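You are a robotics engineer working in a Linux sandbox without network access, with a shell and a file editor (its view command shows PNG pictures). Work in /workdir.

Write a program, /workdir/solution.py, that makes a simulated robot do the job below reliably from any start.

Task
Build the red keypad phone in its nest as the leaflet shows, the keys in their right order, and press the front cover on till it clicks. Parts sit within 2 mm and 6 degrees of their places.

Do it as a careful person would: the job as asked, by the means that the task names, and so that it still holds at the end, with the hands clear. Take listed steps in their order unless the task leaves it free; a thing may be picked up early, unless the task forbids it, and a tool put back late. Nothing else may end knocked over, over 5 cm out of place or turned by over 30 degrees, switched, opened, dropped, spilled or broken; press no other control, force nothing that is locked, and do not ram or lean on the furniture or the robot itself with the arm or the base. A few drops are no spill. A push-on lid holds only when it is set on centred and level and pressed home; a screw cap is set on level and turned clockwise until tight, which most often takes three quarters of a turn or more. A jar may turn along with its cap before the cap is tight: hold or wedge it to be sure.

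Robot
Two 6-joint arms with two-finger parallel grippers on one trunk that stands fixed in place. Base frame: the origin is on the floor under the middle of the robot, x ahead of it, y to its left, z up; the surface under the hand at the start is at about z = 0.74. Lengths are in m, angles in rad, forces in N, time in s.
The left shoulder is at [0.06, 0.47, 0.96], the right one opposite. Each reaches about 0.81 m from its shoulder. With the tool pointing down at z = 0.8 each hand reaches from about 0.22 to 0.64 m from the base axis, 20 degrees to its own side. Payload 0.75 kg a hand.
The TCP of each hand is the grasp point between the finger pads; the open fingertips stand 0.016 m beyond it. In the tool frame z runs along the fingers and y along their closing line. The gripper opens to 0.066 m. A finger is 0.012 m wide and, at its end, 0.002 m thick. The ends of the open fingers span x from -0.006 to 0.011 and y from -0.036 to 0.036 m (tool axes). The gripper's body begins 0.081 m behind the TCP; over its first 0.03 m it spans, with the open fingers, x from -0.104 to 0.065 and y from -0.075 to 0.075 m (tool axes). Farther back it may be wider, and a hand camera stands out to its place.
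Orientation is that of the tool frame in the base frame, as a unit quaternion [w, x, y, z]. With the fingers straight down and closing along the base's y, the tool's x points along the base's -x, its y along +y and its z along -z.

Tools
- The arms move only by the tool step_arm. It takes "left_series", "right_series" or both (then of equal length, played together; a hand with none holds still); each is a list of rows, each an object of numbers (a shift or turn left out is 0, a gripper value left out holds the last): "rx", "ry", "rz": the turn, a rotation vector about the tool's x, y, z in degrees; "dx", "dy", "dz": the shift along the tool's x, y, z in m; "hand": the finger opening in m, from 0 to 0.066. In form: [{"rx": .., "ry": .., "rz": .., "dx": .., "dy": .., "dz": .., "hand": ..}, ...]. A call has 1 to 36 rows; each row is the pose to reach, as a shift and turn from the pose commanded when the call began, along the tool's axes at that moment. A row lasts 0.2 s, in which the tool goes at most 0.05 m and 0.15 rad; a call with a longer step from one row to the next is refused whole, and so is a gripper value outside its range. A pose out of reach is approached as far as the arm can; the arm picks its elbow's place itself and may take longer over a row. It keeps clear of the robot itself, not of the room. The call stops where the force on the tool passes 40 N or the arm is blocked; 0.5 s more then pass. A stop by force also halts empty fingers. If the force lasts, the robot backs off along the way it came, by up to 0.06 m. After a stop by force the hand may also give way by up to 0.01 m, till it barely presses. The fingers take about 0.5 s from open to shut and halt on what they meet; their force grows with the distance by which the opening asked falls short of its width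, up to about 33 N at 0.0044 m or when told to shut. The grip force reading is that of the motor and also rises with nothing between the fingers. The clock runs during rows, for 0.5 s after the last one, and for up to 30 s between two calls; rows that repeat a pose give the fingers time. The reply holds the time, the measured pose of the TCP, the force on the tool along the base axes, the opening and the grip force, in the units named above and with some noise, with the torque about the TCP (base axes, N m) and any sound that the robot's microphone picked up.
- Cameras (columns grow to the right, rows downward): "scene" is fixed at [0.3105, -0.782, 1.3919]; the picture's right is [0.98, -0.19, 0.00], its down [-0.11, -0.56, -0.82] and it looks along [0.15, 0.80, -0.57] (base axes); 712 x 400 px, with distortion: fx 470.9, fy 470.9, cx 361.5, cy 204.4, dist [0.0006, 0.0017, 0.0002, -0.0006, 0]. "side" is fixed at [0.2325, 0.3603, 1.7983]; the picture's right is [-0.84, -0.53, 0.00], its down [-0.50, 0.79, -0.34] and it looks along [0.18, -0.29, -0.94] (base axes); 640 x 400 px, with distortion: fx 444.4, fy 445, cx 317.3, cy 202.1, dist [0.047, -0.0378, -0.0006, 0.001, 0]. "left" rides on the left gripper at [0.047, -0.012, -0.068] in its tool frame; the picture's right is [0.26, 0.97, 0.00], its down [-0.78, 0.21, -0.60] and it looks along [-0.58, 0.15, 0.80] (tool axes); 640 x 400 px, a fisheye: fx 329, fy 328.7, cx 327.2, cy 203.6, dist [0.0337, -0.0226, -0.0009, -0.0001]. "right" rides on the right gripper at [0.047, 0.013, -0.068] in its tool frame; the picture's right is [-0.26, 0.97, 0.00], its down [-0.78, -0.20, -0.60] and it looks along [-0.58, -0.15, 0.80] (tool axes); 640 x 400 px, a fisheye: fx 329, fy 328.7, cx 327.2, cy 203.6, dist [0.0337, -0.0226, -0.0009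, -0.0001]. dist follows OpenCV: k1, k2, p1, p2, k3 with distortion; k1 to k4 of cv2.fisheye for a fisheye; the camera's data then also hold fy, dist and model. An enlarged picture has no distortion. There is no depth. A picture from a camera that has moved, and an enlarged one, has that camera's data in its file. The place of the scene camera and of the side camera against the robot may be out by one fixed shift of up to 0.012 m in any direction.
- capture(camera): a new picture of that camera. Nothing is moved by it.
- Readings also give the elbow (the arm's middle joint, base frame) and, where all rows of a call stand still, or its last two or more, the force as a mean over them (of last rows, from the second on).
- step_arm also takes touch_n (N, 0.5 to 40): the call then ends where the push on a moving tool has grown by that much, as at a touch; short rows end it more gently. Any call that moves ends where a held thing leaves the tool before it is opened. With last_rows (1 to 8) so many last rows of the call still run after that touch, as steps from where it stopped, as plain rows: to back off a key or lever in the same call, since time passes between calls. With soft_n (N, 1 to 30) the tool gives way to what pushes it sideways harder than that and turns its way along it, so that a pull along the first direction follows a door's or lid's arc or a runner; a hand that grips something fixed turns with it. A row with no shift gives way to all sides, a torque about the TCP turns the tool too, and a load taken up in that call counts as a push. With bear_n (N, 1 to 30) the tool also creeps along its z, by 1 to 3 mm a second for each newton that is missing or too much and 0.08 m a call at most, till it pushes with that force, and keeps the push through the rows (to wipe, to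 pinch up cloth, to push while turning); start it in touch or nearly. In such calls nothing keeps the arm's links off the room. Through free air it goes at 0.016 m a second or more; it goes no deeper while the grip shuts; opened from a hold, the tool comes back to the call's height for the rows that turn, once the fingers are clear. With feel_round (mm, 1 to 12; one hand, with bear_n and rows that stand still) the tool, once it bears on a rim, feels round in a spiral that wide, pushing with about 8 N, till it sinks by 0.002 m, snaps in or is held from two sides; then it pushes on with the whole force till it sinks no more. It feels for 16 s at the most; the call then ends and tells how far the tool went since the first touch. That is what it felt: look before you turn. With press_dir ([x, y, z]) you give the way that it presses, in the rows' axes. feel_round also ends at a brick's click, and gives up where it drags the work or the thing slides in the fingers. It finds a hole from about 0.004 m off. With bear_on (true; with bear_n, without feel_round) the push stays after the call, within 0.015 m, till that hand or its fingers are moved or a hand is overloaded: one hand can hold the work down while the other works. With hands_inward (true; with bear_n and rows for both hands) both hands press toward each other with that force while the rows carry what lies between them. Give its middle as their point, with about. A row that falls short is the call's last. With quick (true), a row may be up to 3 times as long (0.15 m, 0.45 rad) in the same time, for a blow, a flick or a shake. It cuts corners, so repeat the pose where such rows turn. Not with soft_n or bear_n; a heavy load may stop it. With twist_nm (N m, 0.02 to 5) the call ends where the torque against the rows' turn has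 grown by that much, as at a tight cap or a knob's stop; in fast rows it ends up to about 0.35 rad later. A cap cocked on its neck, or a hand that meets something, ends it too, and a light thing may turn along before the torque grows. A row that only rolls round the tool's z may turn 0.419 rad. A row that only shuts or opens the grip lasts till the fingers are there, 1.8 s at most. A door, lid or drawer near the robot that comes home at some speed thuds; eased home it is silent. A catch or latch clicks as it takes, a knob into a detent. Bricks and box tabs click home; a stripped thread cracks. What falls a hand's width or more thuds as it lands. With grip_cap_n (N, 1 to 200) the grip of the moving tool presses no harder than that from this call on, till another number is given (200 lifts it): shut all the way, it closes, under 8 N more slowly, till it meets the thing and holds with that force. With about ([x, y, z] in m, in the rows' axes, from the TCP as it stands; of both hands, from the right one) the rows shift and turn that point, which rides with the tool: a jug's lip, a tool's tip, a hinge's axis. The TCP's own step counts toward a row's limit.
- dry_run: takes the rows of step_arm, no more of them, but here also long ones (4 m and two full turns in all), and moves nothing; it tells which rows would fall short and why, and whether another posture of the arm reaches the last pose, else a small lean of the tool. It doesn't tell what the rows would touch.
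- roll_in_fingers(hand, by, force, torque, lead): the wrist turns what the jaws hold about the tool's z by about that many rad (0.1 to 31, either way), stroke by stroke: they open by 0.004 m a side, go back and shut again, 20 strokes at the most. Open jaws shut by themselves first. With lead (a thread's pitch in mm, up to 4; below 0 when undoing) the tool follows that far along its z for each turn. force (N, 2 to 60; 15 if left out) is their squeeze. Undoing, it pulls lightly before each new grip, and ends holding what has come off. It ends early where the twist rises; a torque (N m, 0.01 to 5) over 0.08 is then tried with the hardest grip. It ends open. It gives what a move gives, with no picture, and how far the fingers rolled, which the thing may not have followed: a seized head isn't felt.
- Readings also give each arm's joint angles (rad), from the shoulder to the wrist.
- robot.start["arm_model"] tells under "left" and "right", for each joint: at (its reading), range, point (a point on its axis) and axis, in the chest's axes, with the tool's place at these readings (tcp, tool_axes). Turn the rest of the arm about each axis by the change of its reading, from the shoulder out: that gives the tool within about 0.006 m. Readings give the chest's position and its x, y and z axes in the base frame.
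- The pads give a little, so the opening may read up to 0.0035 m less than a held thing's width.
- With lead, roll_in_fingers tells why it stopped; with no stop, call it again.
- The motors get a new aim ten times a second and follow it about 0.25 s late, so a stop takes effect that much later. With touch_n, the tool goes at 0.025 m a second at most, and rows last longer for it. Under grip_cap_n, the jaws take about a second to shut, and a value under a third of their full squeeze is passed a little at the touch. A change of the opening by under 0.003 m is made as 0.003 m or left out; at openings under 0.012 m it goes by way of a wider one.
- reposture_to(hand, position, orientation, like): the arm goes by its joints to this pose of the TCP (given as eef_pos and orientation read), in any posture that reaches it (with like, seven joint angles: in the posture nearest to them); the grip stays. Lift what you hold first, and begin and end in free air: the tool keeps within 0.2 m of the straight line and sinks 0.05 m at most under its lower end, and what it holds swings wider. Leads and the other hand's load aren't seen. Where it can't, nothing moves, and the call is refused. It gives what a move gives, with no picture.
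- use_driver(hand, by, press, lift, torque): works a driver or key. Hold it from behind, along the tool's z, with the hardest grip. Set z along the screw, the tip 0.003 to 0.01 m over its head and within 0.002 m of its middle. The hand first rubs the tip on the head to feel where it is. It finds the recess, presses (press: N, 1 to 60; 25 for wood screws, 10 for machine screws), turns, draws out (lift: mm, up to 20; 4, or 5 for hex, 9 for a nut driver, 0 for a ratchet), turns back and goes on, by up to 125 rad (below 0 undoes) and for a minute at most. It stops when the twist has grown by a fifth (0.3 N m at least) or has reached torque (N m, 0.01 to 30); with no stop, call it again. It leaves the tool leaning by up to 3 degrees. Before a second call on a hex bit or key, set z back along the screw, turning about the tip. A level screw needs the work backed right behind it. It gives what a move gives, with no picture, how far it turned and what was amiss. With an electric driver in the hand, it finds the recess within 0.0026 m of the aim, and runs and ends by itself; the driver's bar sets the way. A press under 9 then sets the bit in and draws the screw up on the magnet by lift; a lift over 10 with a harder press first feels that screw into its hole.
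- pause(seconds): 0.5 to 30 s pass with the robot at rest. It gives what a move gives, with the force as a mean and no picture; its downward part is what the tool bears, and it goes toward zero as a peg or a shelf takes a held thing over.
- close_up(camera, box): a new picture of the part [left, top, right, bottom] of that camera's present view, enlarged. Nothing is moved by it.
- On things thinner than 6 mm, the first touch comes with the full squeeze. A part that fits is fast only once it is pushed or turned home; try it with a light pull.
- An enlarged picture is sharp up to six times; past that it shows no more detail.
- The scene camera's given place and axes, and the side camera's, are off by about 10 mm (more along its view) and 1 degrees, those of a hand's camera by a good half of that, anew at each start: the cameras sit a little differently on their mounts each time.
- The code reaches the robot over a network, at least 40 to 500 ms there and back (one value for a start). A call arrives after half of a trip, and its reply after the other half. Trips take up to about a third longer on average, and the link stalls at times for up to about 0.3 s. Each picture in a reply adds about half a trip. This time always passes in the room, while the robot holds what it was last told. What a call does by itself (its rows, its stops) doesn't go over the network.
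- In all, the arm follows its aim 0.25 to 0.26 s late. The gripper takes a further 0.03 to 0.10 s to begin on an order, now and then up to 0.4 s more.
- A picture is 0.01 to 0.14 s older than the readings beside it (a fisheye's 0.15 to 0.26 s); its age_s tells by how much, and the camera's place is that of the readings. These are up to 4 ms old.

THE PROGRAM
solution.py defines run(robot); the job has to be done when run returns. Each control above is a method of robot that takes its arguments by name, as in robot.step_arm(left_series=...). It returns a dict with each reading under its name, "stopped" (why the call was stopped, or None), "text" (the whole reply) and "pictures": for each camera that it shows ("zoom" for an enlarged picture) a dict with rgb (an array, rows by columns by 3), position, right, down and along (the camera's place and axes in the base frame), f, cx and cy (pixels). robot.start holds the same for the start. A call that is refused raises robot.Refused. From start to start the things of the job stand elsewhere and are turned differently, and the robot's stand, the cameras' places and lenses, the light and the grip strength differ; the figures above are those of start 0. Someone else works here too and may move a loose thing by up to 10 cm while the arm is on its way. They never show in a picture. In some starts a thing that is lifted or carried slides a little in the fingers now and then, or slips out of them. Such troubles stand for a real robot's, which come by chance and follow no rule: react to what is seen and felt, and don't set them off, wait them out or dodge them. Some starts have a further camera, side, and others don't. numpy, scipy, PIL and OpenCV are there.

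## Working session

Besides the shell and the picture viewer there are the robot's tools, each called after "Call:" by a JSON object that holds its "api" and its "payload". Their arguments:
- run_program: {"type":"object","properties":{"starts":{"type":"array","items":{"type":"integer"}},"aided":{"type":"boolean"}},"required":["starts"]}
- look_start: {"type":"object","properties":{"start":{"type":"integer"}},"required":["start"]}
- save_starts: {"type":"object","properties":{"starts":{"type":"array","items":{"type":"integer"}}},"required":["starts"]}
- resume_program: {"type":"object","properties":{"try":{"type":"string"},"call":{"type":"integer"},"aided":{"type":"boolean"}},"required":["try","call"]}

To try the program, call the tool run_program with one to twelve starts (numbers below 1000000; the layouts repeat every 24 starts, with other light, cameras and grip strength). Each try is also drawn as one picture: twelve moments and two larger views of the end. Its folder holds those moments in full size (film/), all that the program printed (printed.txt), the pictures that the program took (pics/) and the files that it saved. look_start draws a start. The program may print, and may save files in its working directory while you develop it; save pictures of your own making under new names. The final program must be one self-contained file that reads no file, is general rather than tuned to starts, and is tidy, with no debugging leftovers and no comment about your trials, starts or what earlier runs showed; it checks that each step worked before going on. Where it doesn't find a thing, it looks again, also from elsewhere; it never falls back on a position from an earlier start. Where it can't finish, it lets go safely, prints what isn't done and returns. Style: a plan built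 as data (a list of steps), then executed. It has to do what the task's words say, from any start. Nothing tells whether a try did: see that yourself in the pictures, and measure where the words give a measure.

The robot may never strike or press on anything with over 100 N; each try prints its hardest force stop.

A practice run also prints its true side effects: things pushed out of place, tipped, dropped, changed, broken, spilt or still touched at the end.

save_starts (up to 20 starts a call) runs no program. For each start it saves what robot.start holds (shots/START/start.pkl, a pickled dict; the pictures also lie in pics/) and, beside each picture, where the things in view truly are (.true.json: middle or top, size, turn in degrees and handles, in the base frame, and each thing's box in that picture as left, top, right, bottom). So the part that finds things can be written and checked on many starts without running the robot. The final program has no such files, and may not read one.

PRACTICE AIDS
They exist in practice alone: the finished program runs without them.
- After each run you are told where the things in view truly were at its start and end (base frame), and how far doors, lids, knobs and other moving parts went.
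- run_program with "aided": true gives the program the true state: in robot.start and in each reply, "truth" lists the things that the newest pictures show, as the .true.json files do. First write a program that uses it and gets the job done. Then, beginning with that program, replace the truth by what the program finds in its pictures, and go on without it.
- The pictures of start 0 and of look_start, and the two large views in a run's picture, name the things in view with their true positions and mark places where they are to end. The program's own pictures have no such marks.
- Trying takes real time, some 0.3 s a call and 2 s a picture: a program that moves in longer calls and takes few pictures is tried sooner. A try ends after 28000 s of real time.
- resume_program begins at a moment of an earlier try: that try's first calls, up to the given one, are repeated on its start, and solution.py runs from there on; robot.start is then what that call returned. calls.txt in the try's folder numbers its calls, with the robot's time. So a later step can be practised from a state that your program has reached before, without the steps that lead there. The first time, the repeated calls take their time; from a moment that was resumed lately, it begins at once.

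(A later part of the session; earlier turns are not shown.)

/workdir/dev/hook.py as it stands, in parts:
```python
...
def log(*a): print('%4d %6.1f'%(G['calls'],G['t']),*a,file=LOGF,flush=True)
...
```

Call:
{"api": "run_program", "payload": {"starts": [0,1,2,6,9,12], "aided": true}}

```text
start 0: the program ran to its end; ended at 913 s after 545 calls; force stops 0; side effects: none; picture: runs/025_start0/film.png
truly, at the start (base frame, m): red back shell middle [0.371, 0.086, 0.746], turned 10.0 degrees; white battery middle [0.564, 0.243, 0.743], turned -117.0 degrees; ringer speaker middle [0.49, 0.282, 0.753], turned -90.0 degrees; keypad board middle [0.591, 0.426, 0.748], turned -82.0 degrees; small display middle [0.632, -0.037, 0.753], turned -75.0 degrees; earpiece middle [0.49, 0.382, 0.753], turned -90.0 degrees; key frame middle [0.439, -0.035, 0.741], turned -70.0 degrees; call key row middle [0.611, -0.109, 0.752], turned -104.0 degrees; key row one to three middle [0.407, -0.105, 0.743], turned -115.0 degrees; key row four to six middle [0.652, -0.168, 0.743], turned -87.0 degrees; key row seven to nine middle [0.467, -0.126, 0.754], turned -92.0 degrees; star key row middle [0.493, -0.11, 0.752], turned -86.0 degrees; red front cover middle [0.631, -0.313, 0.744], turned -146.0 degrees
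truly, at the end (base frame, m): red back shell middle [0.537, 0.078, 0.756], turned -90.0 degrees; white battery middle [0.516, 0.078, 0.754], turned -90.0 degrees; ringer speaker middle [0.569, 0.088, 0.754], turned -91.0 degrees; keypad board middle [0.278, -0.024, 0.741], turned 151.0 degrees; small display middle [0.632, -0.037, 0.753], turned -75.0 degrees; earpiece middle [0.49, 0.382, 0.753], turned -90.0 degrees; key frame middle [0.439, -0.035, 0.741], turned -70.0 degrees; call key row middle [0.611, -0.109, 0.752], turned -104.0 degrees; key row one to three middle [0.407, -0.105, 0.743], turned -115.0 degrees; key row four to six middle [0.652, -0.168, 0.743], turned -87.0 degrees; key row seven to nine middle [0.467, -0.126, 0.754], turned -92.0 degrees; star key row middle [0.493, -0.11, 0.752], turned -86.0 degrees; red front cover middle [0.631, -0.313, 0.744], turned -146.0 degrees; stubby screwdriver middle [0.33, -0.758, 0.756], turned -86.0 degrees; jaw screw middle [0.42, -0.745, 0.755], turned -90.0 degrees; jaw screw middle [0.42, -0.781, 0.755], turned -90.0 degrees
Stopped: the board could not be seated. Not done: board, earpiece, display, key frame, call row, row 123, row 456, row 789, row *0#, front cover.

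start 1: the program ran to its end; ended at 864 s after 665 calls; force stops 0; side effects: none; picture: runs/025_start1/film.png
truly, at the start (base frame, m): red back shell middle [0.552, 0.138, 0.746], turned -89.0 degrees; white battery middle [0.663, 0.219, 0.743], turned -66.0 degrees; ringer speaker middle [0.49, 0.232, 0.753], turned -90.0 degrees; vibration motor middle [0.49, 0.282, 0.753], turned -90.0 degrees; keypad board middle [0.601, 0.345, 0.752], turned -84.0 degrees; small display middle [0.662, -0.083, 0.749], turned -66.0 degrees; earpiece middle [0.49, 0.333, 0.753], turned -90.0 degrees; key frame middle [0.522, -0.08, 0.752], turned -102.0 degrees; call key row middle [0.59, -0.11, 0.743], turned -110.0 degrees; key row one to three middle [0.397, -0.059, 0.743], turned -123.0 degrees; key row four to six middle [0.61, -0.217, 0.743], turned -67.0 degrees; key row seven to nine middle [0.443, -0.147, 0.743], turned -126.0 degrees; star key row middle [0.565, -0.197, 0.751], turned -79.0 degrees; red front cover middle [0.651, -0.357, 0.744], turned -111.0 degrees
truly, at the end (base frame, m): red back shell middle [0.537, 0.027, 0.756], turned -90.0 degrees; white battery middle [0.517, 0.028, 0.754], turned -90.0 degrees; ringer speaker middle [0.569, 0.037, 0.754], turned -90.0 degrees; keypad board middle [0.54, 0.027, 0.761], turned -89.0 degrees; small display middle [0.662, -0.083, 0.749], turned -66.0 degrees; earpiece middle [0.592, 0.027, 0.765], turned -89.0 degrees; key frame middle [0.522, -0.08, 0.752], turned -102.0 degrees; call key row middle [0.59, -0.11, 0.743], turned -110.0 degrees; key row one to three middle [0.397, -0.059, 0.743], turned -123.0 degrees; key row four to six middle [0.61, -0.217, 0.743], turned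 -67.0 degrees; key row seven to nine middle [0.443, -0.147, 0.743], turned -126.0 degrees; star key row middle [0.565, -0.197, 0.751], turned -79.0 degrees; red front cover middle [0.651, -0.357, 0.744], turned -111.0 degrees; stubby screwdriver middle [0.33, -0.807, 0.756], turned -86.0 degrees
Stopped: the earpiece could not be seated. Not done: earpiece, display, key frame, call row, row 123, row 456, row 789, row *0#, front cover.

start 2: the program ran to its end; ended at 1782 s after 1251 calls; force stops 0; side effects: none; picture: runs/025_start2/film.png
truly, at the start (base frame, m): red back shell middle [0.353, 0.219, 0.746], turned -13.0 degrees; white battery middle [0.547, 0.154, 0.743], turned -126.0 degrees; ringer speaker middle [0.49, 0.232, 0.753], turned -90.0 degrees; vibration motor middle [0.49, 0.282, 0.753], turned -90.0 degrees; keypad board middle [0.697, 0.319, 0.747], turned -83.0 degrees; small display middle [0.627, -0.07, 0.751], turned -91.0 degrees; earpiece middle [0.491, 0.337, 0.753], turned -88.0 degrees; key frame middle [0.537, -0.108, 0.75], turned -92.0 degrees; call key row middle [0.701, -0.149, 0.743], turned -89.0 degrees; key row one to three middle [0.393, -0.069, 0.743], turned -121.0 degrees; key row four to six middle [0.557, -0.252, 0.743], turned -108.0 degrees; key row seven to nine middle [0.672, -0.1, 0.743], turned -81.0 degrees; star key row middle [0.416, -0.169, 0.743], turned -80.0 degrees; red front cover middle [0.632, -0.3, 0.744], turned 166.0 degrees
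truly, at the end (base frame, m): red back shell middle [0.537, 0.027, 0.756], turned -90.0 degrees; white battery middle [0.517, 0.027, 0.754], turned -90.0 degrees; ringer speaker middle [0.569, 0.037, 0.754], turned -90.0 degrees; vibration motor middle [0.569, 0.012, 0.754], turned -91.0 degrees; keypad board middle [0.536, 0.027, 0.759], turned -90.0 degrees; small display middle [0.563, 0.027, 0.76], turned -90.0 degrees; earpiece middle [0.588, 0.027, 0.76], turned -91.0 degrees; key frame middle [0.508, 0.027, 0.76], turned -90.0 degrees; call key row middle [0.534, 0.026, 0.763], turned -90.0 degrees; key row one to three middle [0.393, -0.069, 0.743], turned -121.0 degrees; key row four to six middle [0.557, -0.252, 0.743], turned -108.0 degrees; key row seven to nine middle [0.672, -0.1, 0.743], turned -81.0 degrees; star key row middle [0.416, -0.169, 0.743], turned -80.0 degrees; red front cover middle [0.632, -0.3, 0.744], turned 166.0 degrees; stubby screwdriver middle [0.33, -0.808, 0.756], turned -86.0 degrees
Stopped: the call row could not be seated. Not done: call row, row 123, row 456, row 789, row *0#, front cover.

start 6: the program ran to its end; ended at 981 s after 560 calls; force stops 0; side effects: none; picture: runs/025_start6/film.png
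truly, at the start (base frame, m): red back shell middle [0.409, 0.143, 0.746], turned -20.0 degrees; white battery middle [0.55, 0.185, 0.743], turned -120.0 degrees; ringer speaker middle [0.49, 0.232, 0.753], turned -90.0 degrees; vibration motor middle [0.49, 0.282, 0.753], turned -90.0 degrees; keypad board middle [0.594, 0.387, 0.747], turned -120.0 degrees; small display middle [0.638, -0.1, 0.753], turned -91.0 degrees; earpiece middle [0.49, 0.333, 0.753], turned -90.0 degrees; key frame middle [0.567, -0.069, 0.751], turned -91.0 degrees; call key row middle [0.614, -0.162, 0.753], turned -90.0 degrees; key row one to three middle [0.464, -0.067, 0.743], turned -120.0 degrees; key row four to six middle [0.709, -0.18, 0.743], turned -125.0 degrees; key row seven to nine middle [0.464, -0.132, 0.743], turned -125.0 degrees; star key row middle [0.409, -0.118, 0.743], turned -91.0 degrees; red front cover middle [0.629, -0.352, 0.744], turned 1.0 degrees
truly, at the end (base frame, m): red back shell middle [0.537, 0.022, 0.758], turned -89.0 degrees; white battery middle [0.517, 0.021, 0.757], turned -89.0 degrees; ringer speaker middle [0.568, 0.033, 0.755], turned -89.0 degrees; vibration motor middle [0.569, 0.008, 0.757], turned -97.0 degrees; keypad board middle [0.538, 0.026, 0.766], turned -90.0 degrees; small display middle [0.638, -0.1, 0.753], turned -91.0 degrees; earpiece middle [0.49, 0.333, 0.753], turned -90.0 degrees; key frame middle [0.567, -0.069, 0.751], turned -91.0 degrees; call key row middle [0.614, -0.162, 0.753], turned -90.0 degrees; key row one to three middle [0.464, -0.067, 0.743], turned -120.0 degrees; key row four to six middle [0.709, -0.18, 0.743], turned -125.0 degrees; key row seven to nine middle [0.464, -0.132, 0.743],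 turned -125.0 degrees; star key row middle [0.409, -0.118, 0.743], turned -91.0 degrees; red front cover middle [0.629, -0.352, 0.744], turned 1.0 degrees; stubby screwdriver middle [0.33, -0.807, 0.756], turned -86.0 degrees; jaw screw middle [0.42, -0.795, 0.755], turned -90.0 degrees
Stopped: the board could not be seated. Not done: board, earpiece, display, key frame, call row, row 123, row 456, row 789, row *0#, front cover.

start 9: the program ran to its end; ended at 1110 s after 644 calls; force stops 0; side effects: none; picture: runs/025_start9/film.png
truly, at the start (base frame, m): red back shell middle [0.328, 0.03, 0.746], turned 7.0 degrees; white battery middle [0.502, 0.157, 0.743], turned -89.0 degrees; ringer speaker middle [0.49, 0.232, 0.753], turned -90.0 degrees; vibration motor middle [0.49, 0.282, 0.753], turned -90.0 degrees; keypad board middle [0.572, 0.385, 0.747], turned -60.0 degrees; small display middle [0.658, -0.075, 0.749], turned -111.0 degrees; earpiece middle [0.49, 0.332, 0.753], turned -90.0 degrees; key frame middle [0.42, -0.07, 0.741], turned -66.0 degrees; call key row middle [0.599, -0.143, 0.743], turned -83.0 degrees; key row one to three middle [0.38, -0.174, 0.743], turned -104.0 degrees; key row four to six middle [0.68, -0.195, 0.743], turned -97.0 degrees; key row seven to nine middle [0.634, -0.198, 0.751], turned -97.0 degrees; star key row middle [0.554, -0.157, 0.751], turned -88.0 degrees; red front cover middle [0.699, -0.296, 0.744], turned -61.0 degrees
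truly, at the end (base frame, m): red back shell middle [0.537, 0.028, 0.756], turned -90.0 degrees; white battery middle [0.502, 0.157, 0.743], turned -89.0 degrees; ringer speaker middle [0.569, 0.038, 0.754], turned -90.0 degrees; vibration motor middle [0.568, 0.015, 0.755], turned 128.0 degrees; keypad board middle [0.572, 0.385, 0.747], turned -60.0 degrees; small display middle [0.658, -0.075, 0.749], turned -111.0 degrees; key frame middle [0.42, -0.07, 0.741], turned -66.0 degrees; call key row middle [0.599, -0.143, 0.743], turned -83.0 degrees; key row one to three middle [0.38, -0.174, 0.743], turned -104.0 degrees; key row four to six middle [0.68, -0.195, 0.743], turned -97.0 degrees; key row seven to nine middle [0.634, -0.198, 0.751], turned -97.0 degrees; star key row middle [0.554, -0.157, 0.751], turned -88.0 degrees; red front cover middle [0.699, -0.296, 0.744], turned -61.0 degrees; stubby screwdriver middle [0.33, -0.808, 0.756], turned -86.0 degrees; jaw screw middle [0.42, -0.795, 0.755], turned -90.0 degrees; jaw screw middle [0.42, -0.831, 0.755], turned -90.0 degrees
Stopped: the motor is not to be found. Not done: motor, battery, board, earpiece, display, key frame, call row, row 123, row 456, row 789, row *0#, front cover.

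start 12: the program ran to its end; ended at 859 s after 504 calls; force stops 1, the hardest at 40 N; side effects: none; picture: runs/025_start12/film.png
truly, at the start (base frame, m): red back shell middle [0.336, 0.014, 0.746], turned 118.0 degrees; white battery middle [0.629, 0.184, 0.743], turned -95.0 degrees; ringer speaker middle [0.49, 0.232, 0.753], turned -90.0 degrees; vibration motor middle [0.49, 0.282, 0.753], turned -90.0 degrees; keypad board middle [0.622, 0.383, 0.741], turned -88.0 degrees; small display middle [0.607, -0.097, 0.747], turned -83.0 degrees; earpiece middle [0.49, 0.333, 0.753], turned -90.0 degrees; key frame middle [0.528, -0.088, 0.752], turned -75.0 degrees; call key row middle [0.612, -0.227, 0.743], turned -90.0 degrees; key row one to three middle [0.404, -0.148, 0.743], turned -108.0 degrees; key row four to six middle [0.681, -0.205, 0.743], turned -95.0 degrees; key row seven to nine middle [0.466, -0.07, 0.743], turned -100.0 degrees; star key row middle [0.425, -0.088, 0.743], turned -94.0 degrees; red front cover middle [0.544, -0.314, 0.744], turned 169.0 degrees
truly, at the end (base frame, m): red back shell middle [0.537, 0.028, 0.756], turned -90.0 degrees; white battery middle [0.516, 0.028, 0.754], turned -90.0 degrees; ringer speaker middle [0.568, 0.038, 0.754], turned -90.0 degrees; keypad board middle [0.622, 0.383, 0.741], turned -88.0 degrees; small display middle [0.607, -0.097, 0.747], turned -83.0 degrees; earpiece middle [0.49, 0.333, 0.753], turned -90.0 degrees; key frame middle [0.528, -0.088, 0.752], turned -75.0 degrees; call key row middle [0.612, -0.227, 0.743], turned -90.0 degrees; key row one to three middle [0.404, -0.148, 0.743], turned -108.0 degrees; key row four to six middle [0.681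, -0.205, 0.743], turned -95.0 degrees; key row seven to nine middle [0.466, -0.07, 0.743], turned -100.0 degrees; star key row middle [0.425, -0.088, 0.743], turned -94.0 degrees; red front cover middle [0.544, -0.314, 0.744], turned 169.0 degrees; stubby screwdriver middle [0.33, -0.807, 0.756], turned -86.0 degrees; jaw screw middle [0.42, -0.795, 0.755], turned -90.0 degrees; jaw screw middle [0.42, -0.831, 0.755], turned -90.0 degrees
Stopped: the board could not be seated. Not done: board, earpiece, display, key frame, call row, row 123, row 456, row 789, row *0#, front cover.
```

```bash
cd /workdir/dev; cat > lg.sh <<'E'
#!/bin/bash
# lg.sh run from to : compact log between plan steps
awk -v a=$2 -v b=$3 '/=====/{k=$4} k!="" && k>=a && k<=b' /workdir/runs/$1/log.txt | cut -c1-4,12- | sed -e 's/  */ /g' -e 's/\[ /[/g' -e 's/ cpu [0-9.]*//' -e 's/ tool tilt/ tt/' -e 's/ pic / /' -e 's/ q \[.*//' -e 's/; the commanded.*//' -e 's/\([0-9]\.[0-9]\)[0-9]\([ |)]\)/\1\2/g' | grep -v 'grip 66.0\|grip .* F 0\.\| > p\| > rec'
E
./lg.sh 025_start1 4 5 | grep -v settle | cut -c1-150 | head -44
```

```text
 369 ===== 4 board (resume at call 369)
 375 inspect board True 81 [601.5 348.4 757.1|y-83.0 t0.6] 0.6 T[601 345 751|y-84 t0]
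 375 plan l>seat c6.6 w50 o60 lean20 tip[-0. -50. 0.2] tt 20 [537.8 30.8 762.1|y-89.5 t0.3]
 378 see 82 [601.6 348.5 757.2|y-83.0 t0.5] 0.7 d (-0.0 0.1 0.1|-0.1 -0.2 -0.1) T[601 345 751|y-84 t0]
 384 grip 0.0 -> 49.6 F 11.8
 387 see 83 [602.7 349.5 787.5|y-82.1 t0.4] 0.8 d (-1.0 0.3 0.2|-0.2 -0.1 0.9) T[602 346 781|y-83 t0]
 387 as held l>seat c3.0 w50 o66 lean20 tip[0.2 -49.7 -0.4] tt 21 [537.8 30.8 762.1|y-89.5 t0.3] drop 0.9
 391 phone 84 (-0.1 0.1 -0.1|0.1 0.1 0.2) 0.9 part off (-1.0 -0.5 9.5|-0.3 0.0 0.2) T[534 29 766|y-90 t0]
 398 land short 0.9 miss [-0.1 0.1 -0.9 -0.1 -0.2 -0.2]
 401 phone 85 (0.3 0.5 0.0|-0.0 0.9 0.0) 0.8 part off (-0.0 0.1 2.1|-0.0 -0.8 0.4) T[535 27 759|y-90 t1]
 410 inspect board True 87 [538.2 30.2 762.1|y-89.2 t0.5] 0.6 off (0.5 0.4 0.0|0.1 0.3 0.3) ps 0.6 T[535 27 757|y-90 t0]
 410 SEATED board (0.5 0.4 0.0|0.1 0.3 0.3)
 410 ===== 5 earpiece (resume at call 410)
 416 inspect earpiece True 89 [490.5 335.1 755.4|y-89.5 t2.0] 0.9 T[490 333 751|y-90 t0]
 416 plan l>seat c12.5 w6 o16 lean40 tip[2.5 -0. 4.5] tt 41 [590.9 31.0 764.0|y-89.2 t8.4]
 419 see 90 [490.9 335.5 755.4|y-89.5 t1.9] 0.9 d (-0.4 0.4 -0.0|-0.1 -0.2 0.0) T[490 333 751|y-90 t0]
 428 grip 0.0 -> 5.9 F 13.0
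 431 TROUBLE in sight Lost the earpiece is not where it should be 91
 432 grip 0.0 -> 5.3 F 13.5
 438 land short -2.2 miss [-1.9 0.4 2.2 -0.7 -0.5 -0.3]
 448 inspect earpiece True 93 [321.7 59.8 743.0|y-149.3 t0.8] 0.9 T[319 59 740|y-150 t0]
 448 plan l>seat c17.3 w6 o16 lean40 tip[2.5 -0. 4.5] tt 41 [590.9 31.0 764.0|y-89.2 t8.4]
 451 see 94 [322.0 59.9 743.4|y-149.3 t0.6] 0.9 d (-0.3 0.0 0.3|0.2 -0.1 -0.0) T[319 59 740|y-150 t0]
 455 grip 0.0 -> 5.0 F 14.1
 458 TROUBLE in sight Lost the earpiece is not where it should be 95
 459 grip 0.0 -> 5.0 F 14.2
 462 land short -1.4 miss [-2.6 0.7 1.4 -0.6 0. -0. ]
 472 inspect earpiece True 97 [352.4 19.4 743.2|y-133.9 t1.8] 0.9 T[349 18 740|y-134 t0]
 472 plan l>seat c16.6 w14 o24 lean30 tip[0. 2.4 3.8] tt 38 [590.9 31.0 764.0|y-89.2 t8.4]
 475 see 98 [352.4 19.5 743.8|y-133.9 t2.1] 0.8 d (-0.0 -0.0 0.6|-0.3 0.1 0.0) T[349 18 740|y-134 t0]
 480 grip 0.0 -> 13.4 F 12.7
 483 see 99 [350.9 19.7 773.6|y-134.1 t2.2] 0.9 d (-0.0 0.0 0.4|0.1 0.1 -0.0) T[348 18 770|y-135 t0]
 483 as held l>seat c11.1 w14 o66 lean30 tip[0. 3.2 3.7] tt 31 [590.6 30.7 764.6|y-89.3 t8.1] drop 1.2
 487 phone 100 (-0.0 -0.0 0.2|-0.0 -0.2 -0.0) 0.5 part off (-1.7 -1.9 6.0|-0.2 -7.4 0.1) T[586 29 763|y-90 t8]
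 493 land short -0.6 miss [0.2 0.4 0.6 -0. 0.1 -0.2]
 496 phone 101 (-0.3 -0.2 0.2|0.3 -0.3 -0.0) 0.6 part off (1.1 -0.1 1.7|-0.2 -8.0 0.2) T[587 27 758|y-90 t9]
 507 land short -0.6 miss [0.2 0.9 0.6 -0.3 -0.2 0. ]
 510 phone 102 (-0.2 -0.4 0.1|0.6 -0.3 -0.0) 0.5 part off (1.1 0.0 1.9|-0.4 -7.7 0.0) T[587 27 758|y-90 t9]
 518 land short -0.6 miss [0.7 0.3 0.6 0. -0.1 0.1]
 521 phone 103 (-0.1 -0.5 1.2|-0.0 -0.3 -0.1) 0.5 part off (0.7 -0.8 0.5|0.7 -8.3 -0.1) T[586 27 758|y-90 t9]
 531 land short -0.8 miss [0.1 0.1 0.8 -0.1 0. 0.2]
 534 phone 104 (-0.0 -0.2 1.4|-0.1 -0.3 -0.2) 0.6 part off (0.8 -0.4 1.7|-0.0 -8.1 -0.3) T[587 27 760|y-90 t8]
 543 inspect earpiece True 106 [590.8 29.4 764.6|y-89.3 t7.2] 0.8 off (1.5 0.1 1.0|1.0 -7.1 0.0) ps 0.5 T[587 27 758|y-90 t8]
 543 plan l>seat c14.0 w14 o24 lean45 tip[0. 2.4 4.8] tt 45 [590.6 30.9 763.6|y-89.2 t0.3]
```

```bash
cd /workdir; wc -l src/*.py; ls dev; ls -d runs/* 2>/dev/null | tail; ls | head -30
```

```text
   179 src/1_geometry.py
   279 src/2_models.py
   469 src/3_vision.py
   498 src/4_arm.py
   119 src/5_finding.py
   266 src/6_planner.py
   417 src/7_job.py
    38 src/8_run.py
  2265 total
a1.py
a2.py
a3.py
a4.py
an1.py
an2.py
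an3.py
an4.py
an5.py
boot.pkl
boot.py
build.sh
cal1.pkl
cal1.py
cal2.py
cal3.pkl
cal3.py
e.py
e1.py
e2.py
e3.py
e4.py
e5.py
e6.py
e7.py
ed.py
eng.py
fing.py
fp.py
fr1.py
g1.py
g2.py
hook.py
klib.py
layouts.pkl
lg.sh
lib.py
mk.sh
models.py
mont.py
mp.py
ov.py
p1.py
p2.py
p3.py
p4.py
par.json
plot.py
pm.py
rv.py
s1.py
s2.py
sh.py
t.py
t1.py
t2.py
t3.py
t4.py
t5.py
t6.py
t7.py
t8.py
v.png
v0.png
v1.png
v2.png
x1.py
x2.py
x3.py
x4.py
x5.py
x6.py
runs/024_start0
runs/024_start1
runs/024_start2
runs/024_start6
runs/025_start0
runs/025_start1
runs/025_start12
runs/025_start2
runs/025_start6
runs/025_start9
__pycache__
dev
pics
runs
shots
solution.py
src
start0
```

```bash
cd /workdir; cat src/7_job.py
```

```text
# ---------------------------------------------------------------- the plan

@dataclass
class Seat:
    """Put a part on its support, at this place (mm, in the support's frame), between guides this tall (mm)."""
    part: str
    support: str
    at: tuple
    guide: float


@dataclass
class Press:
    """Press a seated part home at these points (mm, in its frame)."""
    part: str
    points: tuple


PLAN = [
    Seat("back shell", "nest", (0, 0, NEST_TOP + 1.8), 4.5),
    Seat("motor", "back shell", (14.5, 34, SHELL_FLOOR), 2.7),
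    Seat("speaker", "back shell", (-10.5, 34, SHELL_FLOOR), 2.7),
    Seat("battery", "back shell", (0, -18, SHELL_FLOOR), 2.7),
    Seat("board", "back shell", (0, 0, BOARD_SEAT), 4.9),
    Seat("earpiece", "board", (0, 52.4, BOARD_TOP), 2.0),
    Seat("display", "board", (0, 27, BOARD_TOP), 2.0),
    Seat("key frame", "board", (0, -27, BOARD_TOP), 3.7),
    Seat("call row", "key frame", (0, 25, 0), 2.4),
    Seat("row 123", "key frame", (0, 14, 0), 2.4),
    Seat("row 456", "key frame", (0, 3, 0), 2.4),
    Seat("row 789", "key frame", (0, -8, 0), 2.4),
    Seat("row *0#", "key frame", (0, -19, 0), 2.4),
    Seat("front cover", "back shell", (0, 0, SHELL_RIM), 8.8)]
SEATS = {step.part: step for step in PLAN if isinstance(step, Seat)}


# ---------------------------------------------------------------- the workplace

TABLE_HEIGHT = 0.74
OVERVIEWS = ((0.45, 0.1, 25), (0.45, 0.1, 55), (0.48, 0.22, 25), (0.42, 0.02, 35))
NEST_VIEWS = (((0, 0, 1), 2.2), ((-0.7, 0, 1), -0.8), ((0, 0.7, 1), 0.7), ((-0.5, 0.5, 1), -2.4),
              ((-0.6, -0.3, 1), 0.8), ((0.3, 0.5, 1), 2.4), ((-0.9, 0.2, 1), 2.6))
WORK_AREA = (np.array([0.24, -0.44]), np.array([0.76, 0.55]))
SURVEY_SLANTS = ((0, 0, 1), (-0.4, 0.3, 1), (-0.3, -0.4, 1))


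PHONE_DOUBT = spread(1.5 * MM, 0.5 * DEG)
SEAT_TOLERANCE = np.array([1.2, 1.2]) * MM


def side_for(point):
    return "left" if point[1] > -0.02 else "right"


def corner_gap(shape, first, second):
    """How far the corners of a shape in one pose are from those in another, sideways and upward."""
    gaps = carry(second, shape.corners) - carry(first, shape.corners)
    return np.array([np.linalg.norm(gaps[:, :2], axis=1).max(), np.abs(gaps[:, 2]).max()])


def overlapping(first, second):
    """Whether of two (shape, pose) pairs one has its middle within the other's outline."""
    return any((np.abs((inverse(place) @ other)[:2, 3]) < shape.size[:2] / 2).all()
               for (shape, place), (_, other) in ((first, second), (second, first)))


class Workplace:
    """The arms, the table, the nest and the parts, as far as they have been measured."""

    def __init__(self, robot):
        self.table = Table(TABLE_HEIGHT)
        self.arms = {side: Arm(robot, side, self.table) for side in ("right", "left")}
        self.calibration = Calibration(list(self.arms.values()))
        self.nest = self.active = None
        self.phone, self.seated, self.loose, self.overviews = NEST, {}, {}, []
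        self.blamed = {name: [] for name in SEATS}
        self.surveys = 0

    def use(self, side):
        """The arm on this side, with the other one out of its way."""
        if self.active != side:
            self.arms["left" if side == "right" else "right"].park()
            self.active = side
        return self.arms[side]

    def seat_of(self, name):
        """Where a part belongs, given where its support has come to lie."""
        support = SEATS[name].support
        base = self.nest if support == "nest" else self.seated[support] if support in self.seated else self.seat_of(support)
        return base @ pose(None, np.array(SEATS[name].at) * MM)

    def is_in_seat(self, name, seen, lenience=1.0):
        return (corner_gap(SHAPES[name], self.seat_of(name), seen.pose) < lenience * SEAT_TOLERANCE).all()

    def phone_without(self, but=None):
        """The nest and the seated parts as one shape."""
        return assembled(self.nest, [(NEST, self.nest)] + [(SHAPES[name], place) for name, place in self.seated.items()
                                                           if name != but])

    def note_seated(self, name, seen):
        seat = self.seat_of(name)
        off = inverse(seat) @ seen.pose
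        self.seated[name] = seat @ pose(about_z(yaw_of(off)), off[:3, 3] * (1, 1, 0))
        self.phone = self.phone_without()
        self.remember(name, [])

    def shift_in(self, picture, part):
        """The frame that moves the known phone onto the one in a picture, where a (shape, pose) pair is before it."""
        view = copy.copy(picture)
        view.hiding = [part, *picture.hiding]
        seen = fit(view, self.phone, Estimate(self.nest, PHONE_DOUBT), camera_doubt=NO_DOUBT)
        return seen.pose @ inverse(self.nest) if seen.score > 0.4 else np.eye(4)

    def review(self, pictures, newest):
        """Take back the uncovered parts that two pictures no longer show in their seats."""
        things = [(SHAPES[name], place) for name, place in self.seated.items()] + [newest]
        for number, (name, place) in enumerate(list(self.seated.items())):
            if not any(overlapping(things[number], later) for later in things[number + 1:]):
                guess, behind = Estimate(place, spread(0.7 * MM, 2 * DEG)), [(self.phone_without(name), self.nest), newest]
                sightings = [fit(picture, SHAPES[name], guess, behind) for picture in pictures]
                sure = max(conviction(picture, name, seen) for picture, seen in zip(pictures, sightings))
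                if sure <= 0 or not self.is_in_seat(name, fused(*sightings), 1.4):
                    del self.seated[name]
                    self.phone = self.phone_without()
                    self.remember(name, [guess])

    def loose_things(self, but=None):
        return [(SHAPES[name], places[0].pose) for name, places in self.loose.items() if places and name != but]

    def remember(self, name, places):
        self.loose[name] = places
        self.table.furnish(self.loose_things())

    def sight_nest(self, arm, picture, known):
        guesses = [Estimate(self.calibration.nest, spread(0.004, 2 * DEG))] if known else []
        for attempt in range(2):
            seen = max((recognise(picture, {"nest": NEST}, guess)[1] for guess in guesses),
                       key=lambda estimate: estimate.score, default=None)
            if seen and seen.score > 0.5 and (seen.pose[:3, 1] @ self.calibration.nest[:3, 1] > 0.9
                                              or not self.calibration.has_nest):
                if not self.calibration.has_nest:
                    self.calibration.guess_nest(seen.pose, TABLE_HEIGHT)
                self.calibration.add(arm, picture, seen, of_nest=True)
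                return True
            guesses = search(picture, NEST, "top", TABLE_HEIGHT)
        return False

    def calibrate(self, side):
        arm, sign = self.use(side), 1 if side == "left" else -1
        fingers_seen = nest_seen = False
        for number, (x, y, lean) in enumerate(OVERVIEWS):
            if number >= 2 and fingers_seen and nest_seen:
                break
            arm.go(joints_at(side, tool_pose([x, y * sign, TABLE_HEIGHT + 0.24], np.pi, lean * DEG)), WIDE_OPEN)
            fingers_seen = fingers_seen or self.calibration.add_fingers(arm)
            picture = arm.photo()
            nest_seen |= self.sight_nest(arm, picture, nest_seen)
            self.overviews.append(picture)
        if not (fingers_seen and nest_seen):
            raise Trouble("the %s camera does not find the nest and its own fingers" % side)
        self.table.redraw(self.overviews)
        self.table.find_leaflet(self.calibration.nest)
        sights = 0
        for (x, y, z), spin in NEST_VIEWS:
            picture = arm.look(self.calibration.nest[:3, 3], 0.19, 0.1, (x, y * sign, z), spin * sign)
            sights += self.sight_nest(arm, picture, True)
        if sights < 4:
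            raise Trouble("the %s arm could not be calibrated" % side)
        self.nest = self.calibration.nest
        self.table.height = self.nest[2, 3]

    def survey(self):
        """Picture all of the work area that is not known to be bare, and find the loose parts in it."""
        table, pictures = self.table, []
        slant = SURVEY_SLANTS[self.surveys % len(SURVEY_SLANTS)]
        spots = np.mgrid[tuple(slice(low, high, 0.008) for low, high in zip(*WORK_AREA))].reshape(2, -1).T
        spots = np.column_stack([spots, np.full(len(spots), table.height)])
        spots = spots[table.terrain(~widened(table.nest | (table.leaflet > 0), 0.012)).at(spots)]
        if self.surveys:
            table.bare[:] = False
        while len(spots := spots[~table.terrain(table.bare).at(spots)]):
            first = spots[np.argmax(spots[:, 1] * (1 if self.active == "left" or not pictures else -1))]
            near = np.linalg.norm(spots - first, axis=1) < 0.11
            aim = spots[near].mean(axis=0)
            pictures.append(self.use(side_for(aim)).look(aim, 0.22, 0.125, slant))
            shown = table.terrain(~widened(~table.note(pictures[-1]), 0.02)).at(spots)
            spots = spots[~shown & (np.linalg.norm(spots - first, axis=1) > 0.03)]
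        if not self.surveys:
            table.redraw(self.overviews + pictures)
            table.find_leaflet(self.nest)
        self.surveys += 1
        self.loose = find_parts(pictures, [name for name in SEATS if name not in self.seated], {}, table)
        table.furnish(self.loose_things())

    def inspect(self, name, guess):
        """Look closely from two sides at what lies near a guess. True if it is the named part."""
        centre, radius = middle_of(name, guess), SHAPES[name].radius
        if on_nest := self.table.terrain(self.table.nest).at(centre):
            centre, radius = (centre + carry(self.nest, UP * 0.02)) / 2, max(radius, 0.05)
        arm = self.use(side_for(centre))
        inward = unit((SHOULDER[arm.side] - centre) * (1, 1, 0))
        pictures = [arm.look(centre, 0.135 + 0.5 * radius, radius + 0.025,
                             UP + 0.15 * inward + aside * np.cross(UP, inward)) for aside in (-0.45, 0.45)]
        for picture in pictures:
            if on_nest:
                picture.move(inverse(self.shift_in(picture, (SHAPES[name], guess.pose))))
            self.table.note(picture)
        sure, member, seen = study(pictures, name, guess.loosened(1.5 * MM, 3 * DEG), self.table.height,
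                                   [(self.phone, self.nest)])
        if sure <= 0 or not rests_near(member, seen, self.table.height):
            return False
        if face_up(seen.pose) != "top":
            member = name
        if member not in self.seated:
            self.remember(member, [squared_up(member, seen, self.seat_of(member))])
            if on_nest:
                self.review(pictures, (SHAPES[member], seen.pose))
        return member == name

    def look_round(self, name, centre):
        """Where a part may be that has gone from a place."""
        arm = self.use(side_for(centre))
        pictures = [arm.look(centre + (x, y, 0), 0.22, 0.125) for x, y in ((-0.05, -0.05), (-0.05, 0.05), (0.04, 0))]
        for picture in pictures:
            self.table.note(picture)
        known = {other: places[0] for other, places in self.loose.items() if places and other != name}
        return find_parts(pictures, [name], known, self.table, with_nest=True).get(name, [])

    def locate(self, name):
        """A part's estimate, from a close look; it is searched for, farther and farther afield, if need be."""
        last = [middle_of(name, seen) for seen in self.loose.get(name, [])[:1]]
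        searches = [functools.partial(self.look_round, name, centre) for centre in last] + [None] * len(SURVEY_SLANTS)
        guesses = self.loose.get(name, [])
        while not any(self.inspect(name, guess) for guess in guesses[:3]):
            self.remember(name, [])
            if not searches:
                raise Trouble("the %s is not to be found" % name)
            nearby = searches.pop(0)
            if not nearby:
                self.survey()
            guesses = nearby() if nearby else self.loose.get(name, [])
        return self.loose[name][0]


# ---------------------------------------------------------------- handling the parts

GRIP_FORCE = 14
HOLD_DOUBT = (1.0 * MM, 3 * DEG)
MOVES_PER_PART = 10
LANDINGS = 4


class Handling:
    """Brings one part from wherever it lies into its seat."""

    def __init__(self, place, step):
        self.place, self.step, self.name, self.shape = place, step, step.part, SHAPES[step.part]
        self.arm = self.held = self.width = None
        self.lifted = False

    def photo(self, guess, least_radius=0.0):
        return self.arm.photo(middle_of(self.name, guess), max(self.shape.radius + 0.01, least_radius))

    def sight(self, picture, guesses, shift=np.eye(4), camera_doubt=CAMERA_DOUBT):
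        """The part near one of these guesses in a picture, which shows the phone moved by the shift."""
        first, behind = guesses[0], [(self.place.phone, shift @ self.place.nest)]
        sightings = [fit(picture, self.shape, guess, behind, camera_doubt, start=guess.loosened(1 * MM, 0))
                     for guess in guesses]
        for wider in (True, False):
            sure, seen = max(((conviction(picture, self.name, seen), seen) for seen in sightings), key=lambda s: s[0])
            if sure < 0.35 and wider:
                others = search(picture, self.shape, face_up(first.pose), carry(first.pose, self.shape.corners)[:, 2].min(),
                                lambda points: np.linalg.norm((points - middle_of(self.name, first))[:, :2], axis=1) < 0.02)
                sightings += [recognise(picture, {self.name: self.shape}, guess, behind)[1]
                              for guess in [first.loosened(4 * MM, 12 * DEG)] + others]
        if sure <= 0:
            raise Lost("the %s is not where it should be" % self.name)
        return squared_up(self.name, seen, first.pose)

    def is_holding(self):
        return self.arm.opening > max(self.width - 3 * MM, 0.5 * self.width)

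    def measure_hold(self, picture, holds, shift=np.eye(4)):
        """Find how the part sits in the fingers, given how it may."""
        tool = self.arm.tool
        if not self.is_holding():
            raise Lost("the %s is not in the fingers" % self.name)
        guesses = [held.moved(tool).loosened(*HOLD_DOUBT) for held in holds]
        self.held = self.sight(picture, guesses, shift, NO_DOUBT).moved(inverse(tool))
        self.arm.load = carry(self.held.pose, self.shape.corners)

    def sight_phone(self):
        """The phone's shift in a picture from here; the hold is measured anew if that shows it has changed."""
        before, held = self.held, self.held.moved(self.arm.tool)
        picture = self.photo(held, 0.05)
        shift = self.place.shift_in(picture, (self.shape, held.pose))
        unchanged = fit(picture, self.shape, Estimate(held.pose, NO_DOUBT), [(self.place.phone, shift @ self.place.nest)],
                        NO_DOUBT)
        if unchanged.score < 0.8 * before.score or not self.is_holding():
            self.measure_hold(picture, [before], shift)
            if self.held.score < unchanged.score + 0.08:
                self.held = before
        return shift

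    def pick(self, move, seen):
        arm = self.arm = self.place.use(move.arm.side)
        grasp = move.grasp
        tool = seen.pose @ grasp.hold
        away = unit(UP - tool[:3, 1] * tool[2, 1])
        hover = arm.solve(shifted(tool, away * HOVER))
        arm.go(arm.solve(shifted(tool, UP * HOVER)) if hover is None else hover, WIDE_OPEN)
        seen = self.sight(self.photo(seen), [seen.loosened(0.6 * MM, 0.4 * DEG)])
        self.place.loose[self.name] = [seen]
        if corner_gap(self.shape, tool @ inverse(grasp.hold), seen.pose).max() > 5 * MM:
            raise Lost("the %s has moved" % self.name)
        tool, table = seen.pose @ grasp.hold, self.place.table.height_under(self.shape, seen.pose)
        arm.slide(shifted(tool, away * 0.01), move.opening)
        if (lowest := carry(tool, finger_points(move.opening))[:, 2].min() - table) < 0.9 * MM:
            short = arm.land(shifted(tool, -UP * lowest), TIP, 8 * MM, 0.0, 0.8 * MM, 1.5 * DEG)
        else:
            arm.settle(shifted(tool, away * 0.008), TIP, 1.0 * MM, 2.5 * MM, 1.5 * DEG)
            arm.slide(shifted(tool, away * 0.5 * MM))
            short = -arm.settle(tool, TIP, 0.8 * MM, 0.45 * MM, 1.5 * DEG)[2]
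        if short > 2.8 * MM:
            raise Trouble("the fingers do not get down beside the %s" % self.name)
        arm.grip(0.0, grip_cap_n=GRIP_FORCE)
        self.width, self.held = arm.opening + 0.8 * MM, seen.moved(inverse(arm.tool))
        self.held.pose[1, 3] += carry(inverse(tool) @ arm.tool, TIP)[1]
        if not -3.5 * MM - 0.2 * grasp.room < self.width - grasp.width < 3 * MM + grasp.room:
            raise Trouble("the fingers have missed the %s" % self.name)
        self.lifted = True
        arm.slide(shifted(arm.tool, UP * HOVER))
        squared = [] if grasp.square is None else [Estimate(inverse(grasp.square), spread(2 * MM, 6 * DEG))]
        self.measure_hold(self.photo(self.held.moved(arm.tool)), [self.held, *squared])

    def let_go(self):
        """Open the fingers a little and draw them away upward."""
        arm = self.arm
        if self.held is not None:
            self.place.loose[self.name] = [self.held.moved(arm.tool).loosened(*HOLD_DOUBT)]
            self.held, self.lifted, arm.load = None, False, np.zeros((0, 3))
            arm.grip(max(arm.opening, self.width) + RELEASE, grip_cap_n=200)
        arm.swing(TIP, 8 * MM)
        arm.slide(shifted(arm.tool, UP * HOVER))

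    def grasp(self):
        return Grasp(inverse(self.held.pose), self.width)

    def carry_over(self, target):
        """Bring the held part to hover over a target."""
        joints = self.arm.solve(shifted(target @ inverse(self.held.pose), UP * HOVER))
        if joints is None:
            raise Trouble("the %s cannot be put down as it is held" % self.name)
        self.arm.go(joints)

    def put_on_table(self, planner, target):
        self.carry_over(target)
        goal = shifted(target @ inverse(self.held.pose), UP * planner.drop(self.grasp(), target))
        self.arm.land(goal, carry(self.held.pose, self.shape.middle), 8 * MM, 0.0, 4 * MM, 3 * DEG)
        self.arm.relax()
        self.let_go()

    def put_in_seat(self, planner, target):
        """Set the part down between its guides, and again if a picture shows that it has missed them."""
        arm, guide = self.arm, self.step.guide * MM
        angle = float(np.clip(0.45 * MM / self.shape.radius, 0.45 * DEG, 1.5 * DEG))
        self.carry_over(target)
        arm.slide(shifted(target @ inverse(self.held.pose), UP * (guide + 7 * MM)))
        shift = self.sight_phone()
        for landing in range(LANDINGS):
            if landing:
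                arm.swing(TIP, guide + 2 * MM)
            drop = planner.drop(self.grasp(), target)
            goal, gate = shifted(target, UP * drop), max(guide - drop - 0.5 * MM, 0.0)
            arm.land(shift @ goal @ inverse(self.held.pose), self.held.pose[:3, 3], gate + 3 * MM, gate, 0.45 * MM, angle)
            arm.relax()
            shift, place = self.sight_phone(), arm.tool @ self.held.pose
            sideways, short = corner_gap(self.shape, shift @ goal, place)[0], (place - shift @ goal)[2, 3]
            if sideways < 0.7 * MM + 0.004 * self.shape.radius and short < max(1.3 * MM, gate - 0.8 * MM):
                break
        self.let_go()

    def recover(self, planner):
        """Free the hand after a trouble; what it has lifted is set down on the table."""
        arm = self.arm
        if self.lifted:
            arm.grip(0.0)
            if self.is_holding():
                self.put_on_table(planner, planner.anywhere(arm, self.grasp()))
                return
            place = arm.tool @ self.held.pose
            self.held.pose = inverse(arm.tool) @ resting(self.shape, place[:3, :3], np.append(place[:2, 3], self.place.table.height))
        self.let_go()

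    def advance(self):
        """Look where the part is, and unless that is its seat, make one move with it."""
        place, blamed = self.place, self.place.blamed[self.name]
        seated, seen = len(place.seated), place.locate(self.name)
        if place.is_in_seat(self.name, seen):
            place.note_seated(self.name, seen)
            return
        if len(place.seated) < seated:
            return
        if len(blamed) >= MOVES_PER_PART:
            raise Trouble("the %s could not be seated" % self.name)
        planner = Planner(place, self.step)
        move, blame = planner.best_move(seen.pose, blamed), 0.7
        try:
            self.pick(move, seen)
            put = planner.move_as_held(self.arm, self.grasp(), move.to_seat)
            (self.put_in_seat if put.to_seat else self.put_on_table)(planner, put.target)
        except Trouble as trouble:
            blame = 0.0 if isinstance(trouble, Lost) and not self.lifted else 4.0
            self.recover(planner)
        blamed.append((move.grasp.hold, blame))
```

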